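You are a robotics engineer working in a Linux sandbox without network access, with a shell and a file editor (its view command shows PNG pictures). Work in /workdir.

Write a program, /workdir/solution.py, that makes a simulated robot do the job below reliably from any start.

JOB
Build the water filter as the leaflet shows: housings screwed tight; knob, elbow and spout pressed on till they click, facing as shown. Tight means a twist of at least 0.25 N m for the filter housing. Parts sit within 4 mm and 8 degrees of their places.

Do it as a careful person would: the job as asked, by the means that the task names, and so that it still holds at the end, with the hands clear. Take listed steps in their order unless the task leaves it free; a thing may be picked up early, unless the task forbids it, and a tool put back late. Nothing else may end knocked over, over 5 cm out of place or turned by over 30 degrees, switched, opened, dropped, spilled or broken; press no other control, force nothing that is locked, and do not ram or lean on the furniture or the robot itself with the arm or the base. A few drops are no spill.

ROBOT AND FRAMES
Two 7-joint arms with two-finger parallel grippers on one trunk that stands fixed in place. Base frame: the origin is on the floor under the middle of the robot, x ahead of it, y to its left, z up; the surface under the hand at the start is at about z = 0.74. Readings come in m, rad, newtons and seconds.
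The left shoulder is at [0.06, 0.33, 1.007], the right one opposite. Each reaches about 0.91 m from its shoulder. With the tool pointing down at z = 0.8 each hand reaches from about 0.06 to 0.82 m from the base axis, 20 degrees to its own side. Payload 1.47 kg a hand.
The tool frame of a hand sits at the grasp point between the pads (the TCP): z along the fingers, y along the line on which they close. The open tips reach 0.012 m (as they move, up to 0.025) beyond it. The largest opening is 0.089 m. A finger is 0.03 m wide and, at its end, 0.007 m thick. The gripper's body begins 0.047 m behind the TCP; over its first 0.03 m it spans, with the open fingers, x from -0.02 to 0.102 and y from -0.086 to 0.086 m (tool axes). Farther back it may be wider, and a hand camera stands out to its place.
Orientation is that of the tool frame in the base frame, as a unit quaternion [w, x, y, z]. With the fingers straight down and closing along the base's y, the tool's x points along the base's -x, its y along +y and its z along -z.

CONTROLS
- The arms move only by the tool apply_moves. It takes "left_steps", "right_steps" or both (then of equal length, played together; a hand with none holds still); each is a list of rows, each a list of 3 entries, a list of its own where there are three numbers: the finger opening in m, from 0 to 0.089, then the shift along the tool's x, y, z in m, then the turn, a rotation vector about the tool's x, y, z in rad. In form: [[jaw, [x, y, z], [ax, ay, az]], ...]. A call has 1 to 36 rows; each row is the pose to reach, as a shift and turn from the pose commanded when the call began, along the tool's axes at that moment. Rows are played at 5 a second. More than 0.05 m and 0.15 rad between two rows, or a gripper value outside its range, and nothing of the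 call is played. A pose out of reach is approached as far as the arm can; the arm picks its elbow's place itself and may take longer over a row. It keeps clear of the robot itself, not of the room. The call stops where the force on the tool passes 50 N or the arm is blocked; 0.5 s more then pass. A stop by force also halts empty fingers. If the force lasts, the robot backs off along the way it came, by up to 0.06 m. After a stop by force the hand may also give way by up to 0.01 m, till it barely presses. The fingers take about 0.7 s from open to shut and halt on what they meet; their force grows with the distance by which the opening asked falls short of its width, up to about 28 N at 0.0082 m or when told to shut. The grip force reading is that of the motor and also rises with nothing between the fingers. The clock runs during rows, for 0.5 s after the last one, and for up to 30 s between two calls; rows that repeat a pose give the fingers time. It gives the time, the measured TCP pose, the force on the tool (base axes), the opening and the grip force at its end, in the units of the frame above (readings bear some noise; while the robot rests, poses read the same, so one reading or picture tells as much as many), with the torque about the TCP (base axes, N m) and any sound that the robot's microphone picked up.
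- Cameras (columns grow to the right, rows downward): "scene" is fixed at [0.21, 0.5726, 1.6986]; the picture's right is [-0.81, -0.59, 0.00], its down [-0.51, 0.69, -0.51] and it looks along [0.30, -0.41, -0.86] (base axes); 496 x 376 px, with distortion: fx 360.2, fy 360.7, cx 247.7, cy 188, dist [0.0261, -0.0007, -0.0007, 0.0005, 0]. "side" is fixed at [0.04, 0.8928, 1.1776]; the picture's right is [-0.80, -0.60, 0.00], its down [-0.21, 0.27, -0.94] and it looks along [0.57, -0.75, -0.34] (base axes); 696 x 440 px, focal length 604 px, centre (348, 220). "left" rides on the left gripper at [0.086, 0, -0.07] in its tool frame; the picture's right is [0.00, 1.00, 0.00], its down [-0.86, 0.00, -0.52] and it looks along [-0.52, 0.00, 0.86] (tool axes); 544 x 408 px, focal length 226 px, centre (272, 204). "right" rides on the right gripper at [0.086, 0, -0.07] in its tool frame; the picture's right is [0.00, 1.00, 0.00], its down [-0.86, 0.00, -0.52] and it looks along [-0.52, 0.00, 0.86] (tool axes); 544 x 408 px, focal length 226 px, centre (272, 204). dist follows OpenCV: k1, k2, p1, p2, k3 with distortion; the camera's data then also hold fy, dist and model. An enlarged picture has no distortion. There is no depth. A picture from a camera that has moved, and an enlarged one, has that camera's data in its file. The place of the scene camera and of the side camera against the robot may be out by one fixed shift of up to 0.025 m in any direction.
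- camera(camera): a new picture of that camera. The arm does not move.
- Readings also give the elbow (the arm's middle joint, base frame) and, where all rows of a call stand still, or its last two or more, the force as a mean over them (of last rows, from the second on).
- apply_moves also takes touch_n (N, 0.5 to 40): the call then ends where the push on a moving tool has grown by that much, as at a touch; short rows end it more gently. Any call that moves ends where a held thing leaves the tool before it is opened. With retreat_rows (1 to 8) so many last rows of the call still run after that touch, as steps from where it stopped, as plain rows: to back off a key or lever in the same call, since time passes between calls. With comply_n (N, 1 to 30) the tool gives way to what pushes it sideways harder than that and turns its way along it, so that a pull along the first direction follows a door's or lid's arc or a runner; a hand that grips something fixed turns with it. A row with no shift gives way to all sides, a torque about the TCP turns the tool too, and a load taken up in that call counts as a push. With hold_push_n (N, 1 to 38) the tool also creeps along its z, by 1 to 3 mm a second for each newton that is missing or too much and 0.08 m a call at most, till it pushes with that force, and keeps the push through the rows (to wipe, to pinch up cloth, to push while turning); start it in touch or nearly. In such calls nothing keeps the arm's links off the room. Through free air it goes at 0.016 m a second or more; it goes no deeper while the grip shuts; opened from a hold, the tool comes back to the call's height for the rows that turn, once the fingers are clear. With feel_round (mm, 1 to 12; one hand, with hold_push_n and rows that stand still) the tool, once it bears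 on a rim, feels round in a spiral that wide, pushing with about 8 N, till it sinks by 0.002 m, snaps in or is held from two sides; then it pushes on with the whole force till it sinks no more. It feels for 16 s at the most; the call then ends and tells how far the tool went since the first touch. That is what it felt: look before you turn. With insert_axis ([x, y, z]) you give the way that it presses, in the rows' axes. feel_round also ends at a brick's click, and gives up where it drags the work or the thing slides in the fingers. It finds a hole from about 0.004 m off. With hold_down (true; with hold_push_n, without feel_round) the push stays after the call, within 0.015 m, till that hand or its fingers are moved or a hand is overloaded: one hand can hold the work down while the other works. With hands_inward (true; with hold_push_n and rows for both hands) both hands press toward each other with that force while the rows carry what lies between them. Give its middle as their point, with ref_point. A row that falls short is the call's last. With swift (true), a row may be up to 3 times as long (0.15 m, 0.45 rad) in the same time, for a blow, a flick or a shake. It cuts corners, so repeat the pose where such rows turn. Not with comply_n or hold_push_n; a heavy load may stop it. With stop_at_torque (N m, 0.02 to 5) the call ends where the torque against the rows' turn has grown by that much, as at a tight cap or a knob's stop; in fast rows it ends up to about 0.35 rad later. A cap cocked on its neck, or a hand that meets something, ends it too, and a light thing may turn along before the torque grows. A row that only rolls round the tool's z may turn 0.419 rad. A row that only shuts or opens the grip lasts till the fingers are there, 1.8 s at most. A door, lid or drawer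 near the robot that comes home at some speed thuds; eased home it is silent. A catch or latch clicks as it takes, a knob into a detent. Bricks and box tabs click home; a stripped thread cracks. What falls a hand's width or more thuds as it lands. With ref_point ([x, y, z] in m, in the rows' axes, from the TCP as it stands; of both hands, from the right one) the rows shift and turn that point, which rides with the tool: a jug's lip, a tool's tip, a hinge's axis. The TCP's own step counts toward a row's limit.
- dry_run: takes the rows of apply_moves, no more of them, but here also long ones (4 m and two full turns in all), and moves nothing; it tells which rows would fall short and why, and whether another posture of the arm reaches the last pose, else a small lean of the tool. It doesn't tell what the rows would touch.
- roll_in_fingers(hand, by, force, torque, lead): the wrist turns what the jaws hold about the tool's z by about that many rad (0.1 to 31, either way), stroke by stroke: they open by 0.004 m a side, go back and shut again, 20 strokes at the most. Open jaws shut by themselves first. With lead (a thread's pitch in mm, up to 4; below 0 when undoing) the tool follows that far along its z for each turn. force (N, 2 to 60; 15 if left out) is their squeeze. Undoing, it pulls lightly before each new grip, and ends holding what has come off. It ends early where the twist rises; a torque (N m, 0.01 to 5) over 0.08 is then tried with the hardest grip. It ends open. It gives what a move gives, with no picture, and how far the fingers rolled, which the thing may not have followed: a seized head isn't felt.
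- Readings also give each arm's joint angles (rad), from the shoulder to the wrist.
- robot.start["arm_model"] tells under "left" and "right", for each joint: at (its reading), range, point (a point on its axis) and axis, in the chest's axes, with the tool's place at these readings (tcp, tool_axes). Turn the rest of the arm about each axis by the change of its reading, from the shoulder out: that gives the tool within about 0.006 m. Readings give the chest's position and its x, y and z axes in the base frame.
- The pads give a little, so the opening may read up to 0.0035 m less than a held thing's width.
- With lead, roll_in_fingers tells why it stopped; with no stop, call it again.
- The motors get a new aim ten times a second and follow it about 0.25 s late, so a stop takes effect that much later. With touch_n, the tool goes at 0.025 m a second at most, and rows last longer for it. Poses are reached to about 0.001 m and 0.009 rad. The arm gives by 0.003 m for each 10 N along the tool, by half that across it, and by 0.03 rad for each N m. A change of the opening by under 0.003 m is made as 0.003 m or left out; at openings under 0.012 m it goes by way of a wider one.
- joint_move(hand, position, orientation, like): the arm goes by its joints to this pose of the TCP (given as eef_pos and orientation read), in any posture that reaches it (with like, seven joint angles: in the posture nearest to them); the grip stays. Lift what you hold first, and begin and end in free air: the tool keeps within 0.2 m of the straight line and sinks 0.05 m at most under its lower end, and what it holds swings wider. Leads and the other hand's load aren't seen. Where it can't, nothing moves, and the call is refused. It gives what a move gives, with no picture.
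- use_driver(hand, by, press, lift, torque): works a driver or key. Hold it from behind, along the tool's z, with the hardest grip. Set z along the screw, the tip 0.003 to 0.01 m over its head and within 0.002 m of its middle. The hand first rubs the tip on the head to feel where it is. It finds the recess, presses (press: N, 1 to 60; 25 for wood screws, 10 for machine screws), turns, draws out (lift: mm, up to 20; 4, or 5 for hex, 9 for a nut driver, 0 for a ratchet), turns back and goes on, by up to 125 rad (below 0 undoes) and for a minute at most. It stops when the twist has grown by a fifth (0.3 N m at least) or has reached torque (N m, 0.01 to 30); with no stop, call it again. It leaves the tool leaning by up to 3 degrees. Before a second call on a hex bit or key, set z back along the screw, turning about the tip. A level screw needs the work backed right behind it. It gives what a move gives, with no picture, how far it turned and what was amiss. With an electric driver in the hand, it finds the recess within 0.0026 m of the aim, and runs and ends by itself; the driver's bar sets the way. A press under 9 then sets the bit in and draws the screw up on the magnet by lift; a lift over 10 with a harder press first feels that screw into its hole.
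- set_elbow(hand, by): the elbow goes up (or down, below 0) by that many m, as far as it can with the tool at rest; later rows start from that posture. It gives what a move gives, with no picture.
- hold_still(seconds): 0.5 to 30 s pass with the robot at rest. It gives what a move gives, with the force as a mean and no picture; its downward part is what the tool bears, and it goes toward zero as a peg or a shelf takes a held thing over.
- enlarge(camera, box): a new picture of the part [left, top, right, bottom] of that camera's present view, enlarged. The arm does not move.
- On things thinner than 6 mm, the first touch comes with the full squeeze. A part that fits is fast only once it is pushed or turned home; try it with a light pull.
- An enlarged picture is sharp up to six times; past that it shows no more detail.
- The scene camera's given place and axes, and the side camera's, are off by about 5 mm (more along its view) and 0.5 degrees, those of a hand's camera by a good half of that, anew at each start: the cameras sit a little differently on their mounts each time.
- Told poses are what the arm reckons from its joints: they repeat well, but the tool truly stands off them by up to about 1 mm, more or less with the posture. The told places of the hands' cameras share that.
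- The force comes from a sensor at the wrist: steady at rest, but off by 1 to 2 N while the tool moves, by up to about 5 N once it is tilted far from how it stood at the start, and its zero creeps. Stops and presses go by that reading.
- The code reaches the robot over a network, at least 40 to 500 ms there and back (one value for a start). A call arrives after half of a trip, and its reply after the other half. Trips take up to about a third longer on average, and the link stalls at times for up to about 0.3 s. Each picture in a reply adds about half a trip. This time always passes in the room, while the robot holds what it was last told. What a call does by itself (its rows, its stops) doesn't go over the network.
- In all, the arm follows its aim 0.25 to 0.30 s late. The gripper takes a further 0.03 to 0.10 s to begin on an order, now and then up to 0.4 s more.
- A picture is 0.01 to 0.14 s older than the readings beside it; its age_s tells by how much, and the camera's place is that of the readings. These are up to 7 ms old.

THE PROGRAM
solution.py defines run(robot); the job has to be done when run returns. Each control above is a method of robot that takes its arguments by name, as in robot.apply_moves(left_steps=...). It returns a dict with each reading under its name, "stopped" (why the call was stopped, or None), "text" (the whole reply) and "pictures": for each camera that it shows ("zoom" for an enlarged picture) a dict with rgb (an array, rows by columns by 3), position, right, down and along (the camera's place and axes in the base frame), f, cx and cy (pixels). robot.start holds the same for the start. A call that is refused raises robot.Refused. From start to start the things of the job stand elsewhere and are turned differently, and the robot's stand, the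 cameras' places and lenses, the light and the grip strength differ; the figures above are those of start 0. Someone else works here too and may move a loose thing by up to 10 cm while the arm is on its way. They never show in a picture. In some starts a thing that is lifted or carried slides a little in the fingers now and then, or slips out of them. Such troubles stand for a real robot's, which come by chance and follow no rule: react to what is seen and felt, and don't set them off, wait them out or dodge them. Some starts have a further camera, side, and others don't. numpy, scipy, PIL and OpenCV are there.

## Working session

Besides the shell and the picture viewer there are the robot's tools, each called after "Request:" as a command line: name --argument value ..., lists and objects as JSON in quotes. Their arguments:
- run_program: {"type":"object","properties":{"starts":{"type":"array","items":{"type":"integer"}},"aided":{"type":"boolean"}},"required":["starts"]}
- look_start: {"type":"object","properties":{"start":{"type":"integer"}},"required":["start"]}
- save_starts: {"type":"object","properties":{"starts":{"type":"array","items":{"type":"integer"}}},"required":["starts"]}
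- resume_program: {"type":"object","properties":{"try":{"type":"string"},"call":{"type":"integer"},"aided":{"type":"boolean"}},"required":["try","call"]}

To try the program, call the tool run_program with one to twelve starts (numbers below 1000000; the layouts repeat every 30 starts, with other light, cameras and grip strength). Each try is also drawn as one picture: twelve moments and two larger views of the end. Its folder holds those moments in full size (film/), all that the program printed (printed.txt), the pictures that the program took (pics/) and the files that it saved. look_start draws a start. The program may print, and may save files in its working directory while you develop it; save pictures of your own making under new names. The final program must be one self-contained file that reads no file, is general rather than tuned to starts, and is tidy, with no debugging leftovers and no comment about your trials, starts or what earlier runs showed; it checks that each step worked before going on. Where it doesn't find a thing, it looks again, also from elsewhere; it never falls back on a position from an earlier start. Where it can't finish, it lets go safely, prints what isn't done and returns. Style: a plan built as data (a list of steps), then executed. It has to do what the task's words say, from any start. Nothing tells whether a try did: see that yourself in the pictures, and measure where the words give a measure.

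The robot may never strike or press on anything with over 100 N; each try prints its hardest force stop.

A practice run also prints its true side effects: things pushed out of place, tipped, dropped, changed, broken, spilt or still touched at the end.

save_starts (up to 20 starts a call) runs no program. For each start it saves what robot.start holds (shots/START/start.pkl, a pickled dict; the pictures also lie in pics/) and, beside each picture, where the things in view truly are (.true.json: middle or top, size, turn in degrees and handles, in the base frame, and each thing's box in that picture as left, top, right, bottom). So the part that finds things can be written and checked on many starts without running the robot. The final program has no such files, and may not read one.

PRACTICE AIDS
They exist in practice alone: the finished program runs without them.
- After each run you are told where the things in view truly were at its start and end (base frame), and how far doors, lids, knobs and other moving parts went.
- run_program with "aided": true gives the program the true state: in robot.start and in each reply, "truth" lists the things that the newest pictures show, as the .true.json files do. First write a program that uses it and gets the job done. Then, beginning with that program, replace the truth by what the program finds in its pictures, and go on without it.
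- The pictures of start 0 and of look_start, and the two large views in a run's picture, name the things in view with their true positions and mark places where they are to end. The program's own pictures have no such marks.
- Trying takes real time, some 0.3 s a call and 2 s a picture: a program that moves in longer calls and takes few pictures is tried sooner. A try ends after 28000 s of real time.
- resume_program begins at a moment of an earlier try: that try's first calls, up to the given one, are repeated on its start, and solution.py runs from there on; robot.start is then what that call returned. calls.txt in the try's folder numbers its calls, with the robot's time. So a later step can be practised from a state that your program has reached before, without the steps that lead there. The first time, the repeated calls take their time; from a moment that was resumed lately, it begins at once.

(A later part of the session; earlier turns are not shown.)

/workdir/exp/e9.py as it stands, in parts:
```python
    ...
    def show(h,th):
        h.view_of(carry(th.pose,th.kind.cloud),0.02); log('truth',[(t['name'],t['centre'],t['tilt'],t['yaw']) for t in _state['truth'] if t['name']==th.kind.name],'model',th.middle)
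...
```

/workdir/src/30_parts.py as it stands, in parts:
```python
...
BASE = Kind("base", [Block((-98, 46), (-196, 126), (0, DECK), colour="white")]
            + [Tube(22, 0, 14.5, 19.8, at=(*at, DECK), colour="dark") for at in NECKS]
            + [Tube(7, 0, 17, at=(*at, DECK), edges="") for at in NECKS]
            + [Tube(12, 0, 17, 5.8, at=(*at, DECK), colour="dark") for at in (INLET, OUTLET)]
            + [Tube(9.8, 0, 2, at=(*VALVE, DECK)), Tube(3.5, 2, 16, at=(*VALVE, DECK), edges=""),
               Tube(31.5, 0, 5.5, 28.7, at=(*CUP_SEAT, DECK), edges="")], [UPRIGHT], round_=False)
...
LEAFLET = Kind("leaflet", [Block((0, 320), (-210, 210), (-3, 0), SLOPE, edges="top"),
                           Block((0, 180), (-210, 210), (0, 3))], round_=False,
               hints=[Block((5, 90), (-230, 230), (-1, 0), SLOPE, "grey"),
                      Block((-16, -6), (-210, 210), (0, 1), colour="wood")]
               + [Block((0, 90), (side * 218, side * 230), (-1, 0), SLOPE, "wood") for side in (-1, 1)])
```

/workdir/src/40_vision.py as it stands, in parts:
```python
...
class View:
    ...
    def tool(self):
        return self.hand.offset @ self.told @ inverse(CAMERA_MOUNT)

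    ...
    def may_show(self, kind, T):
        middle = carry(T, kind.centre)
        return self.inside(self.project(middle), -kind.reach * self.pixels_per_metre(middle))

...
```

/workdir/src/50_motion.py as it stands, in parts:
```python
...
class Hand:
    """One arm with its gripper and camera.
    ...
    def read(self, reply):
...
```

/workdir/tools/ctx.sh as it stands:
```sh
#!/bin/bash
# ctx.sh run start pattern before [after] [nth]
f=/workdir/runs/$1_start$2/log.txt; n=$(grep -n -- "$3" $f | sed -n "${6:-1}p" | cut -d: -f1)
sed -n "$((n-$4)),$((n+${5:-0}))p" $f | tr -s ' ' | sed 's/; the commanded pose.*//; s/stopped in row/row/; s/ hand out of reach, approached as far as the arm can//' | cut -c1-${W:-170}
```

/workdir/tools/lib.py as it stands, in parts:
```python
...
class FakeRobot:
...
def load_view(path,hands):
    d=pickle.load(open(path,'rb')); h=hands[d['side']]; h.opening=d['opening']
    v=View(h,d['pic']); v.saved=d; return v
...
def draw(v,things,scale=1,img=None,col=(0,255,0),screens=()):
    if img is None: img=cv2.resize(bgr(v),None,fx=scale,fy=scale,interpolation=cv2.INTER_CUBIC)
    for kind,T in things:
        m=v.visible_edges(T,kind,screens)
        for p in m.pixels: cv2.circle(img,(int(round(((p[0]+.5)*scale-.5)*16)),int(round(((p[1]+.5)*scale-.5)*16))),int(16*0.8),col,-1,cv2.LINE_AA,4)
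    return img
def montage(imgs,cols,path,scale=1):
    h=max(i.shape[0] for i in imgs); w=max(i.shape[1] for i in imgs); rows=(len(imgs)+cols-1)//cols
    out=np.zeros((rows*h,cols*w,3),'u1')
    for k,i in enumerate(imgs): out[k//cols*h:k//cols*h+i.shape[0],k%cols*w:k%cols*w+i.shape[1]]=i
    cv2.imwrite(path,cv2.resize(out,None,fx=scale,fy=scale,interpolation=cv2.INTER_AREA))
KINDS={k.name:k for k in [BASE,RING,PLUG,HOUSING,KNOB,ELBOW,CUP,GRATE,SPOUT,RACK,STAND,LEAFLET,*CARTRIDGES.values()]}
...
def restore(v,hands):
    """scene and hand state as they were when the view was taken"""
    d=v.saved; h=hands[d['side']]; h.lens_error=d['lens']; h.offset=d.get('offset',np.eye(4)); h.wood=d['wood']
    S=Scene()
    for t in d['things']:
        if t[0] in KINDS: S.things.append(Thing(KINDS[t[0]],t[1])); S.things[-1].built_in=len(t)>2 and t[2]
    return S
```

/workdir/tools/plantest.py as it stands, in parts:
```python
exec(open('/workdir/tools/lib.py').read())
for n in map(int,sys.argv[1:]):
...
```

```bash
cd /workdir; for n in 3 6 7; do echo == $n; grep -B25 "has turned" runs/017_start$n/log.txt | grep -E "TAKE|locate" | cut -c1-190; W=130 tools/ctx.sh 017 $n "has turned" 7 6 | grep -v locate; done; echo == 5; W=150 tools/ctx.sh 017 5 "slipped" 5; grep -B22 slipped runs/017_start5/log.txt | grep TAKE
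```

```text
== 3
[278 590s] locate v50 end plug  sup 0.69 col 0.83 moved [-0.   0.1  0. ] [0. 0. 0.] TRUTH-est [ 0.2  0.  -0. ] tilt 0 yaw -56.0
[278 590s] TAKE [ 0.623 -0.437  0.767] filter housing r c7.6 g1.7 w52 p50 [yaw-121 lean41>yaw-75 lean50] to [ 0.4  -0.09  0.74]
[283 610s] locate v51 filter housing  sup 0.77 col 0.63 moved [ 0.3 -0.3  0. ] [ 0.  0. -0.] TRUTH-est [ 0.5 -0.6 -0.4] tilt 92 yaw 58.0
[293 634s] locate v52 filter housing HELD sup 0.00 col 0.58 moved [-0.  0. -0.] [-0. -0.  0.] TRUTH-est [ 1.1 -0.3 -0.6] tilt 0 yaw -72.0
[288 622s] . r [ 0.6402 -0.4103 0.783 ] w65.9 F [0.2 0.3 0.2] J3 0.4 J7 -0.6 
[289 624s] . r [ 0.6402 -0.4102 0.7829] w52.2 F [0.5 0.4 0. ] J3 0.4 J7 -0.6 
[290 627s] . r [ 0.6404 -0.4105 0.8186] w52.2 F [ 0.7 0.2 -0.6] J3 0.5 J7 -0.6 
[291 633s] . r [ 0.4049 -0.1041 0.8454] w52.2 F [-0.1 0.6 -0.7] J3 1.1 J7 -2.3 
[292 634s] . r [ 0.4056 -0.1049 0.8451] w52.2 F [ 0.3 0.3 -1.1] J3 1.1 J7 -2.3 
[293 634s] held v52 filter housing False moved [0. 0. 0.] [0. 0. 0.] TRUTH-est [ 0.7 0.2 -0.6] tilt 0 yaw -72.0
[293 634s] PRINT housing screwed onto the: the filter housing has turned in the fingers
[294 636s] . r [ 0.4051 -0.1046 0.9 ] w52.2 F [ 0.2 0.1 -1.6] J3 1.2 J7 -2.3 
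[295 638s] . r [0.3913 0.0887 0.8698] w51.4 F [ 0.7 0.2 -1.3] J3 1.1 J7 -2.0 
[296 643s] . r [0.3912 0.0893 0.8216] w51.4 F [ 0.5 -0.2 -0.2] J3 1.1 J7 -2.1 row 18 (right hand): TOUCH
[297 644s] . r [0.3911 0.0893 0.8216] w60.7 F [ 0.2 0.2 -0.5] J3 1.1 J7 -2.1 
[298 646s] . r [0.3983 0.0577 0.8907] w60.7 F [ 0.3 0.2 -0.5] J3 1.2 J7 -2.0 
[299 651s] . r [ 0.3293 -0.52 1.0475] w60.7 F [ 0.4 0.4 -0.2] J3 0.5 J7 -2.1 
== 6
[336 650s] TAKE [ 0.706 -0.495  0.767] filter housing r c8.8 g1.7 w52 p50 [yaw94 lean43>yaw-75 lean49] to [ 0.34  -0.165  0.74 ]
[341 663s] locate v57 filter housing  sup 0.67 col 0.66 moved [ 1.1 -2.1  0. ] [-0.   0.   0.1] TRUTH-est [ 0.7  1.4 -0.4] tilt 92 yaw -98.0
[352 685s] locate v58 filter housing HELD sup 0.00 col 0.54 moved [-0.  0. -0.] [-0. -0. -0.] TRUTH-est [ 1.  -0.3 -1.8] tilt 0 yaw -90.0
[347 673s] . r [ 0.6988 -0.5282 0.7822] w50.3 F [ 0.3 -0.4 0. ] J3 0.0 J7 0.7 
[348 675s] . r [ 0.6987 -0.5281 0.8176] w50.3 F [ 0.3 -0.3 -0.5] J3 0.0 J7 0.7 
[349 681s] . r [ 0.3251 -0.2475 0.8463] w50.3 F [ 0.5 -0.7 -1. ] J3 0.3 J7 -2.2 
[350 683s] . r [ 0.3444 -0.1803 0.8464] w50.3 F [ 0. 0. -0.4] J3 0.4 J7 -2.6 
[351 685s] . r [ 0.345 -0.1792 0.8463] w50.3 F [ 0.1 -0.3 -0.2] J3 0.4 J7 -2.6 
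[352 685s] held v58 filter housing False moved [0. 0. 0.] [0. 0. 0.] TRUTH-est [ 0.2 0.4 -2.1] tilt 0 yaw -90.0
[352 685s] PRINT housing screwed onto the: the filter housing has turned in the fingers
[353 686s] . r [ 0.3449 -0.1798 0.9015] w50.3 F [ 0.3 -0.1 -0.8] J3 0.4 J7 -2.4 
[354 689s] . r [0.3895 0.0897 0.8706] w50.3 F [ 0.2 -0.4 -0.4] J3 0.8 J7 -2.1 
[355 693s] . r [0.3901 0.0891 0.822 ] w50.3 F [ 0.3 -0.3 0.3] J3 0.8 J7 -2.2 row 19 (right hand): TOUCH
[356 694s] . r [0.39 0.089 0.822] w60.7 F [0.1 0. 0.2] J3 0.8 J7 -2.2 
[357 696s] . r [0.3979 0.0572 0.8916] w60.7 F [ 0.3 -0.4 -0.1] J3 0.8 J7 -2.1 
[358 700s] . r [ 0.3302 -0.5208 1.0485] w60.7 F [0.3 0.2 0.1] J3 0.2 J7 -1.9 
== 7
[270 492s] locate v49 end plug  sup 0.67 col 0.83 moved [-0.1 -0.4  0. ] [0. 0. 0.] TRUTH-est [-0.   0.6 -0. ] tilt 0 yaw 104.0
[270 492s] TAKE [ 0.401 -0.443  0.767] filter housing r c7.2 g1.7 w52 p50 [yaw-162 lean41>yaw-75 lean50] to [ 0.385 -0.09   0.74 ]
[274 504s] locate v50 filter housing  sup 0.60 col 0.55 moved [0.6 0.8 0. ] [-0.  -0.   0.1] TRUTH-est [-1.8 -0.2 -0.4] tilt 92 yaw 17.0
[284 523s] locate v51 filter housing HELD sup 0.00 col 0.57 moved [-0.  0. -0.] [ 0.  0. -0.] TRUTH-est [ 0.2 -0.6 -2.9] tilt 0 yaw -74.0
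[279 513s] . r [ 0.4323 -0.4319 0.7827] w65.9 F [-0.2 0. 0.6] J3 0.5 J7 -0.1 
[280 514s] . r [ 0.4312 -0.4322 0.7827] w52.1 F [ 0. -0.3 0.5] J3 0.5 J7 -0.1 
[281 517s] . r [ 0.4313 -0.4319 0.8176] w52.1 F [-0.3 -0.2 -0.2] J3 0.5 J7 -0.1 
[282 522s] . r [ 0.3899 -0.1048 0.8439] w52.1 F [-0.5 0.3 0.1] J3 1.0 J7 -2.4 
[283 523s] . r [ 0.39 -0.1052 0.8439] w52.1 F [-0.3 0.1 0. ] J3 1.0 J7 -2.4 
[284 523s] held v51 filter housing False moved [0. 0. 0.] [0. 0. 0.] TRUTH-est [ 0.5 -0.2 -3.4] tilt 0 yaw -74.0
[284 523s] PRINT housing screwed onto the: the filter housing has turned in the fingers
[285 525s] . r [ 0.3902 -0.105 0.9 ] w52.1 F [0.5 0.1 0.4] J3 1.0 J7 -2.3 
[286 526s] . r [ 0.3904 -0.0156 0.8688] w52.1 F [-0.4 0.2 0. ] J3 1.1 J7 -2.2 
[287 530s] . r [ 0.3903 -0.0154 0.8229] w52.1 F [-0.5 0. 0.8] J3 1.0 J7 -2.3 row 18 (right hand): TOUCH
[288 532s] . r [ 0.3902 -0.0154 0.8229] w61.1 F [-0.3 -0.1 0.7] J3 1.0 J7 -2.3 
[289 534s] . r [ 0.3989 -0.0471 0.8928] w61.1 F [-0.4 -0.1 0.8] J3 1.1 J7 -2.2 
[290 537s] . r [ 0.3297 -0.5201 1.0525] w61.1 F [-0.2 -0.1 0.6] J3 0.5 J7 -2.1 
== 5
[261 466s] . r [ 0.3597 -0.174 0.7772] w66.0 F [-0.3 -0.1 -1.2] J3 0.2 J7 -2.8 
[262 468s] . r [ 0.3597 -0.174 0.7771] w51.9 F [-0.4 -0.2 -1.3] J3 0.2 J7 -2.8 
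[263 471s] . r [ 0.3596 -0.1727 0.8117] w51.9 F [-0.5 -0.2 -1.9] J3 0.2 J7 -2.7 
[264 473s] . r [ 0.3655 -0.1431 0.849 ] w0.0 F [-0.6 -0.4 -1.1] J3 0.2 J7 -2.2 row 5 (right hand): the held thing left the tool
[265 474s] . r [ 0.3656 -0.1428 0.8492] w20.0 F [-0.5 -0.1 -1. ] J3 0.2 J7 -2.2 
[265 474s] PRINT housing screwed onto the: the filter housing slipped out of the fingers
[253 446s] TAKE [ 0.336 -0.148  0.767] filter housing r c5.9 g0.0 w52 p-30 [yaw-48 lean61>yaw-149 lean29] to [0.385 0.    0.74 ]
```

```bash
cd /workdir; cat > tools/show.py <<'E'
# show.py run start:view ...   overlays of held thing / scene
exec(open('/workdir/tools/lib.py').read())
ims=[]; run=sys.argv[1]
for a in sys.argv[2:]:
    n,k=map(int,a.split(':')); hands={s:Hand(FakeRobot(n),s) for s in ('left','right')}
    v=load_view(f'/workdir/runs/{run}_start{n}/v{k:03d}.pkl',hands); S=restore(v,hands); d=v.saved
    th=[(KINDS[d['held']],v.tool@d['hold'])] if d['held'] else [(t.kind,t.pose) for t in S.things if t.kind not in (LEAFLET,BASE) and v.may_show(t.kind,t.pose)]
    W=int(os.environ.get('W',480)); im=cv2.resize(draw(v,th,1),(W,W*3//4)); cv2.putText(im,a,(5,20),0,.7,(0,255,255),2); ims.append(im)
montage(ims,min(len(ims),int(os.environ.get('C',3))),'/tmp/m.png')
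E
for n in 8 6; do grep -E "RING v|ring.*PRINT|PRINT ring" runs/017_start$n/log.txt | cut -c1-110|head -16; done; for n in 0 1 2 3 4 5 7 9; do grep -E "RING v|DONE ring" runs/017_start$n/log.txt | awk '/RING/{printf "%s ", $6} /DONE/{printf "| "}'; echo; done;  python3 tools/show.py 017 3:52 6:58
```

```text
[69 142s] RING v21 tilt 19 [-1.  -0.3 11.1] TRUTH-est [-0.5 -0.8 -0.1] tilt 19 yaw -44.0
[77 156s] RING v22 tilt 19 [-0.   0.9  9.9] TRUTH-est [-0.4 -1.   0.1] tilt 16 yaw -38.0
[86 171s] RING v23 tilt 0 [-0.1  1.2  2. ] TRUTH-est [-0.3 -0.3  0. ] tilt 0 yaw -42.0
[107 206s] RING v26 tilt 21 [ 1.6  0.4 11.4] TRUTH-est [ 0.2 -0.5  0.6] tilt 22 yaw -48.0
[117 223s] RING v27 tilt 0 [-0.5  0.8  2. ] TRUTH-est [-0.7 -0.9  0. ] tilt 0 yaw -46.0
[136 259s] RING v30 tilt 33 [ 1.3  1.3 11. ] TRUTH-est [-1.2  1.7  1. ] tilt 23 yaw -76.0
[145 276s] PRINT ring round the right nec: the sealing ring is not on its neck
[152 290s] PRINT ring round the right nec: can't multiply sequence by non-int of type 'numpy.bool'
[156 294s] RING v36 tilt 23 [ 0.4  1.2 11.6] TRUTH-est [-1.4  1.7  1.4] tilt 23 yaw -77.0
[166 313s] PRINT ring round the right nec: the sealing ring is not on its neck
[172 320s] PRINT ring round the right nec: can't multiply sequence by non-int of type 'numpy.bool'
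[176 323s] RING v42 tilt 22 [ 0.3  1.  11.5] TRUTH-est [-1.2  1.9  1.5] tilt 23 yaw -77.0
[184 338s] PRINT ring round the right nec: the sealing ring is not on its neck
[190 346s] PRINT ring round the right nec: can't multiply sequence by non-int of type 'numpy.bool'
[194 350s] RING v48 tilt 23 [ 0.2  1.  12.1] TRUTH-est [-1.1  1.9  0.9] tilt 23 yaw -77.0
[202 365s] PRINT ring round the right nec: the sealing ring is not on its neck
[70 124s] RING v21 tilt 20 [ 1.1  0.4 11.1] TRUTH-est [ 0.7  0.1 -0.1] tilt 19 yaw -134.0
[78 138s] RING v22 tilt 0 [-0.7  0.1  2. ] TRUTH-est [0.5 0.3 0. ] tilt 0 yaw -134.0
[96 162s] RING v25 tilt 22 [-2.  -0.7 11.7] TRUTH-est [0.8 0.2 0.3] tilt 22 yaw -74.0
[104 174s] RING v26 tilt 0 [0.5 0.5 2. ] TRUTH-est [ 0.3 -0.1  0. ] tilt 0 yaw -75.0
[125 210s] RING v29 tilt 33 [-0.1 -0.3 10.5] TRUTH-est [-0.1 -2.3  2.5] tilt 19 yaw -47.0
[137 233s] RING v30 tilt 21 [-0.3 -2.1 11.8] TRUTH-est [0.2 0.5 0.2] tilt 22 yaw -47.0
[146 246s] RING v31 tilt 17 [ 0.5  0.6 10. ] TRUTH-est [ 0.4 -0.2  0. ] tilt 15 yaw -43.0
[154 258s] RING v32 tilt 15 [-0.2  0.1  9.6] TRUTH-est [1.1 0.4 0.4] tilt 16 yaw -49.0
[163 272s] PRINT ring round the right nec: the sealing ring stays caught on the rim
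[167 274s] RING v34 tilt 0 [ 0.7 -0.8  2. ] TRUTH-est [0.2 0.2 0. ] tilt 0 yaw -55.0
19 0 | 19 0 | 13 17 18 0 | 
13 0 | 34 20 16 0 | 21 0 | 
0 | 22 0 | 22 0 | 
0 | 10 0 | 18 15 0 | 
17 12 0 | 22 17 0 | 19 0 | 
0 | 19 16 0 | 0 | 
19 0 | 19 0 | 17 12 0 | 
24 0 | 0 | 0 | 
```

```bash
cd /workdir; C=3 python3 tools/show.py 017 3:52 8:30 8:31 8:36 8:37 6:29; W=120 tools/ctx.sh 017 8 "RING v36" 0 9
```

```text
[156 294s] RING v36 tilt 23 [ 0.4 1.2 11.6] TRUTH-est [-1.4 1.7 1.4] tilt 23 yaw -77.0
[157 297s] . l [0.6024 0.0534 0.892 ] w0.0 F [-1.3 -0.2 -0.6] J3 0.5 J7 -1.5 
[158 300s] . l [0.5827 0.0264 0.8385] w0.0 F [0.1 0. 0.2] J3 0.2 J7 -0.6 
[159 301s] . l [0.5825 0.0268 0.8217] w0.0 F [ 0.1 -0.1 0.7] J3 0.2 J7 -0.6 
[160 303s] . l [0.5816 0.0254 0.8243] w0.0 F [0.2 0. 0.1] J3 0.2 J7 -0.6 
[161 305s] . l [0.5823 0.0257 0.8231] w0.0 F [0. 0. 0.4] J3 0.2 J7 -0.6 
[162 307s] . l [0.5777 0.0381 0.8119] w0.0 F [0.1 0.1 0.4] J3 0.2 J7 -0.6 
[163 309s] . l [0.5778 0.0379 0.8121] w0.0 F [0.2 0. 0.4] J3 0.2 J7 -0.6 
[164 311s] . l [0.5781 0.0374 0.8019] w0.0 F [ 0.4 -0.3 1.1] J3 0.2 J7 -0.6 
[165 313s] . l [0.5778 0.0376 0.866 ] w0.0 F [-0.2 -0.1 0.4] J3 0.2 J7 -0.7 
```

View /tmp/m.png

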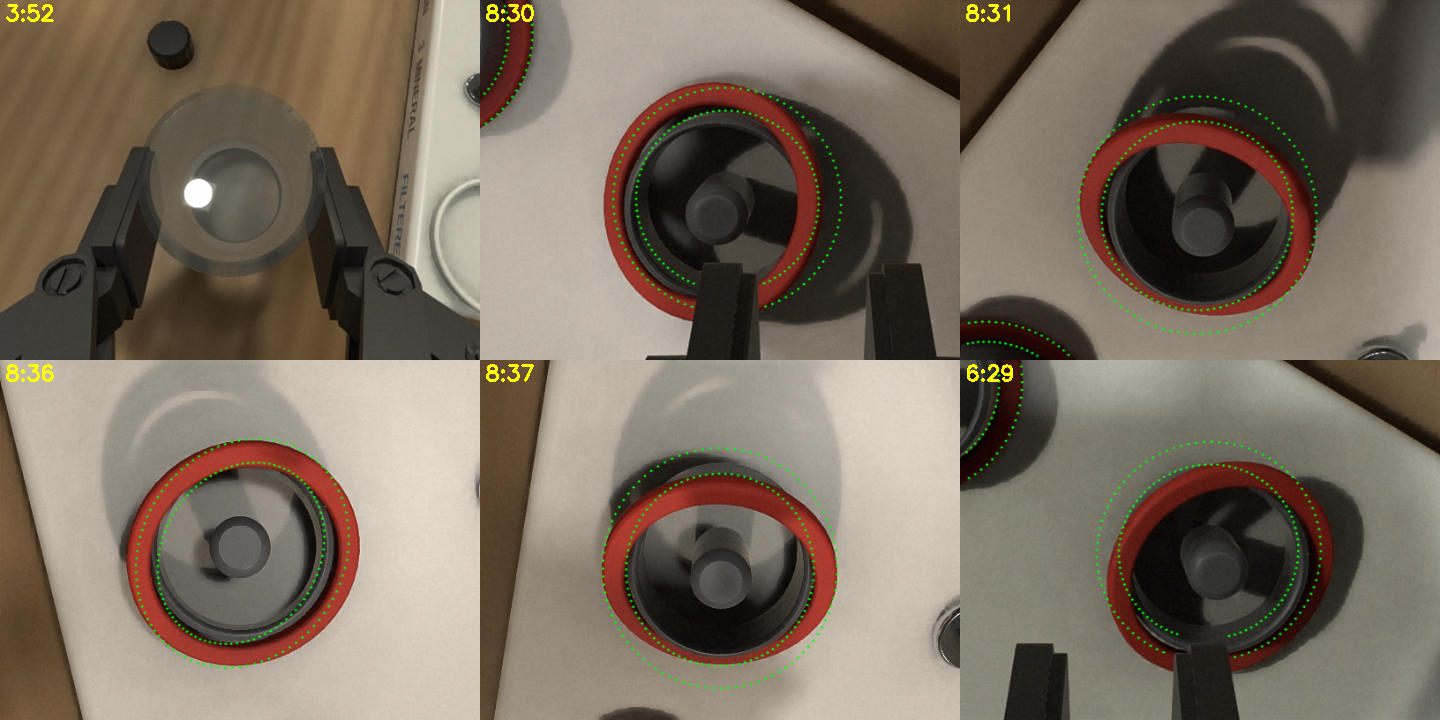

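```bash
cd /workdir; grep -h -E "YAWERR|SIGHT|snap|LOWERED (spout|inlet|drip)|locate.*spout" runs/017_start{1,2}/log.txt | cut -c1-140 | tr -s ' '; cat tools/evalheld.py tools/evalscene.py
```

```text
[433 1118s] . r [ 0.5158 -0.0973 0.806 ] w27.6 F [-2.7 -0.1 13.7] J3 0.5 J7 -1.5 heard: snap
[439 1129s] SIGHT inlet elbow True [ 0.4495 -0.0774 0.7495] yaw 113.7
[453 1161s] LOWERED inlet elbow True [-0.9 -0. -0. ]
[459 1172s] SIGHT inlet elbow True [0.5202 0.0836 0.7753] yaw 179.2
[472 1201s] LOWERED inlet elbow True [-0.3 0. -0.3]
[482 1211s] . r [0.5171 0.095 0.8231] w39.1 F [-0.5 -0.2 14.3] J3 0.9 J7 -1.9 heard: snap
[486 1216s] SIGHT inlet elbow True [0.519 0.0839 0.774 ] yaw -0.7
[505 1258s] LOWERED drip cup True [-0. 0.3 2.5]
[524 1292s] LOWERED drip grate True [ 0.8 0.1 -0.1]
[535 1316s] locate v76 spout sup 0.62 col 0.60 moved [ 0. -0.2 0. ] [0. 0. 0.3] 
[535 1316s] SIGHT spout True [ 0.6235 -0.3726 0.765 ] yaw 11.7
[543 1332s] locate v78 spout HELD sup 0.49 col 0.26 moved [0. 6.9 0.3] [-3. 0. 0.] 
[543 1332s] YAWERR spout 0
[547 1350s] LOWERED spout True [3.2 5.9 0.4]
[554 1357s] . r [ 0.6016 -0.2022 0.8455] w9.7 F [-10.5 -2.1 13.9] J3 0.0 J7 0.8 heard: snap
[562 1370s] locate v79 spout sup 0.72 col 0.63 moved [ 0.2 -2.2 0. ] [0. 0. 1.8] 
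[562 1370s] SIGHT spout True [ 0.6009 -0.1816 0.786 ] yaw 1.7
[427 1044s] . r [0.564 0.0925 0.8046] w27.5 F [-2. -0.7 16.2] J3 0.7 J7 0.0 heard: snap
[435 1072s] SIGHT inlet elbow True [ 0.6594 -0.2849 0.7495] yaw 100.3
[446 1092s] LOWERED inlet elbow True [0.4 0.1 0. ]
[452 1105s] SIGHT inlet elbow True [ 0.4361 -0.0804 0.7495] yaw 139.9
[468 1137s] LOWERED inlet elbow True [-0. 0.7 0. ]
[473 1145s] SIGHT inlet elbow True [0.5683 0.2842 0.7753] yaw 104.2
[485 1170s] LOWERED inlet elbow True [0.2 1.3 0.1]
[493 1177s] . l [0.569 0.2981 0.814 ] w18.7 F [-3.3 1.1 14.4] J3 1.3 J7 -1.2 heard: snap
[497 1181s] SIGHT inlet elbow True [0.5683 0.285 0.774 ] yaw -0.4
[518 1237s] LOWERED drip cup True [-2.2 0.4 2.5]
[538 1275s] LOWERED drip grate True [-0.1 -0.4 0.5]
[550 1298s] locate v77 spout sup 0.56 col 0.52 moved [-0.2 0.2 0. ] [ 0. 0. -0.2] 
[550 1298s] SIGHT spout True [ 0.6961 -0.1839 0.765 ] yaw 6.8
[560 1316s] locate v79 spout HELD sup 0.77 col 0.26 moved [ 0. -3.6 2.1] [-2.3 0. 0. ] 
[560 1316s] YAWERR spout 6
[566 1343s] LOWERED spout True [-0.1 -0.1 -1.5]
[572 1348s] . r [ 0.6512 -0.0018 0.8431] w9.7 F [-4.4 0.7 14.4] J3 0.0 J7 1.1 heard: snap
[580 1360s] locate v80 spout sup 0.48 col 0.57 moved [-0.5 0.1 0. ] [ 0. 0. -0.1] 
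[580 1360s] SIGHT spout True [0.6493 0.0191 0.786 ] yaw -0.2
exec(open('/workdir/tools/lib.py').read())
import collections
rng=np.random.default_rng(0)
def truth_err(d,kind,T):
    c=carry(T,kind.centre); ts=[t for t in d['truth'] or [] if t['name']==kind.name]
    if not ts: return np.zeros(3),0
    t=min(ts,key=lambda t:np.linalg.norm(t['centre']-c)); return (t['centre']-c)/MM-(0.4,0.6,0.4), t['tilt']
def mine(hand,view):
    kind,T=hand.held.kind,view.tool@hand.hold
    pads=view.tool@shift(z=tip_reach(hand.opening)-0.01)
    sway=3 if kind is RING else 1
    spin=0.7 if kind.round else 3
    near,s1=fit(kind,T,[view],(3,sway,0,0.7,3,spin),(3,2,1.2,0.7),pivot=pads)
    far=locate(kind,T,[view],(12,0,12,0,12,0),pivot=pads)[0]
    far,s2=fit(kind,far,[view],(3,sway,3,0.7,3,spin),pivot=pads)
    return near,s1,far,s2
for run in sys.argv[2:]:
  for dirn in sorted(glob.glob(f'/workdir/runs/{run}_start*')):
    n=int(dirn.split('start')[1]); r=FakeRobot(n); hands={s:Hand(r,s) for s in ('left','right')}
    for f in sorted(glob.glob(dirn+'/v*.pkl')):
        d=pickle.load(open(f,'rb'))
        if not d['held'] or not any(k in d['held'] for k in sys.argv[1].split(',')): continue
        v=load_view(f,hands); restore(v,hands); h=v.hand; kind=KINDS[d['held']]
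        h.hold=d['hold']; h.held=Thing(kind,v.tool@h.hold)
        near,s1,far,s2=mine(h,v)
        e=lambda T:truth_err(d,kind,T)[0].round(0).astype(int).tolist()
        h.hold=nudge(np.array([rng.uniform(-8,8)*MM,0,rng.uniform(-8,8)*MM,0,0,0]))@shift(z=.012)@turn(Y,rng.uniform(-6,6)*DEG)@shift(z=-.012)@h.hold
        n2,t1,f2,t2=mine(h,v)
        print(n,f[-7:-4],kind.name[-7:],'prior',e(v.tool@d['hold']),'near %.2f'%s1,e(near),'far %.2f'%s2,e(far),'| near %.2f'%t1,e(n2),'far %.2f'%t2,e(f2))
exec(open('/workdir/tools/lib.py').read())
cal=pickle.load(open('/workdir/exp/calib.pkl','rb'))
im=[]; scenes={}
for n in map(int,sys.argv[1:]):
    H,V=load_run(survey_dir(n),n); truth=pickle.load(open(survey_dir(n)+'/truth.pkl','rb'))
    for s in H: H[s].lens_error,B,H[s].wood=cal[n,s]
    W=V[:4]+V[8:12]; S=Scene(); t=time.time(); miss=S.take_stock(W)
    line=[]
    for th in S.things:
        c=[np.array(q['centre']) for q in truth if q['name']==th.kind.name]
        if c:
            e=min(np.linalg.norm(th.middle-q) for q in c)
            if e>0.004: line.append('%s off %.0f'%(th.kind.name,e*1000))
    good={};bad={}
    for f in S.finds:
        c=[np.array(q['centre']) for q in truth if q['name']==f.kind.name]
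        ok=min(np.linalg.norm(carry(f.pose,f.kind.centre)-q) for q in c)<0.012
        if not ok and f.score>0.5: line.append((f.kind.name,carry(f.pose,f.kind.centre).round(3).tolist(),round(f.pose[2,2],1)))
        (good if ok else bad).setdefault(f.kind.name[:9],[]).append(round(float(f.score),2))
    print(n,round(time.time()-t),'s miss',miss,line,' | '.join('%s %s/%s'%(k,','.join(map(str,good.get(k,[]))),max(bad.get(k,[0]))) for k in dict.fromkeys(list(good)+list(bad))),flush=True)
```

```bash
cd /workdir; ls; wc -l src/*
```

```text
exp
pics
runs
shots
solution.py
src
start0
tools
   27 src/00_head.py
  203 src/10_geometry.py
   30 src/20_hand_model.py
  104 src/30_parts.py
  248 src/40_vision.py
  167 src/45_finding.py
  153 src/47_scene.py
  177 src/50_motion.py
  212 src/60_planning.py
  253 src/70_handling.py
  219 src/80_steps.py
 1793 total
```

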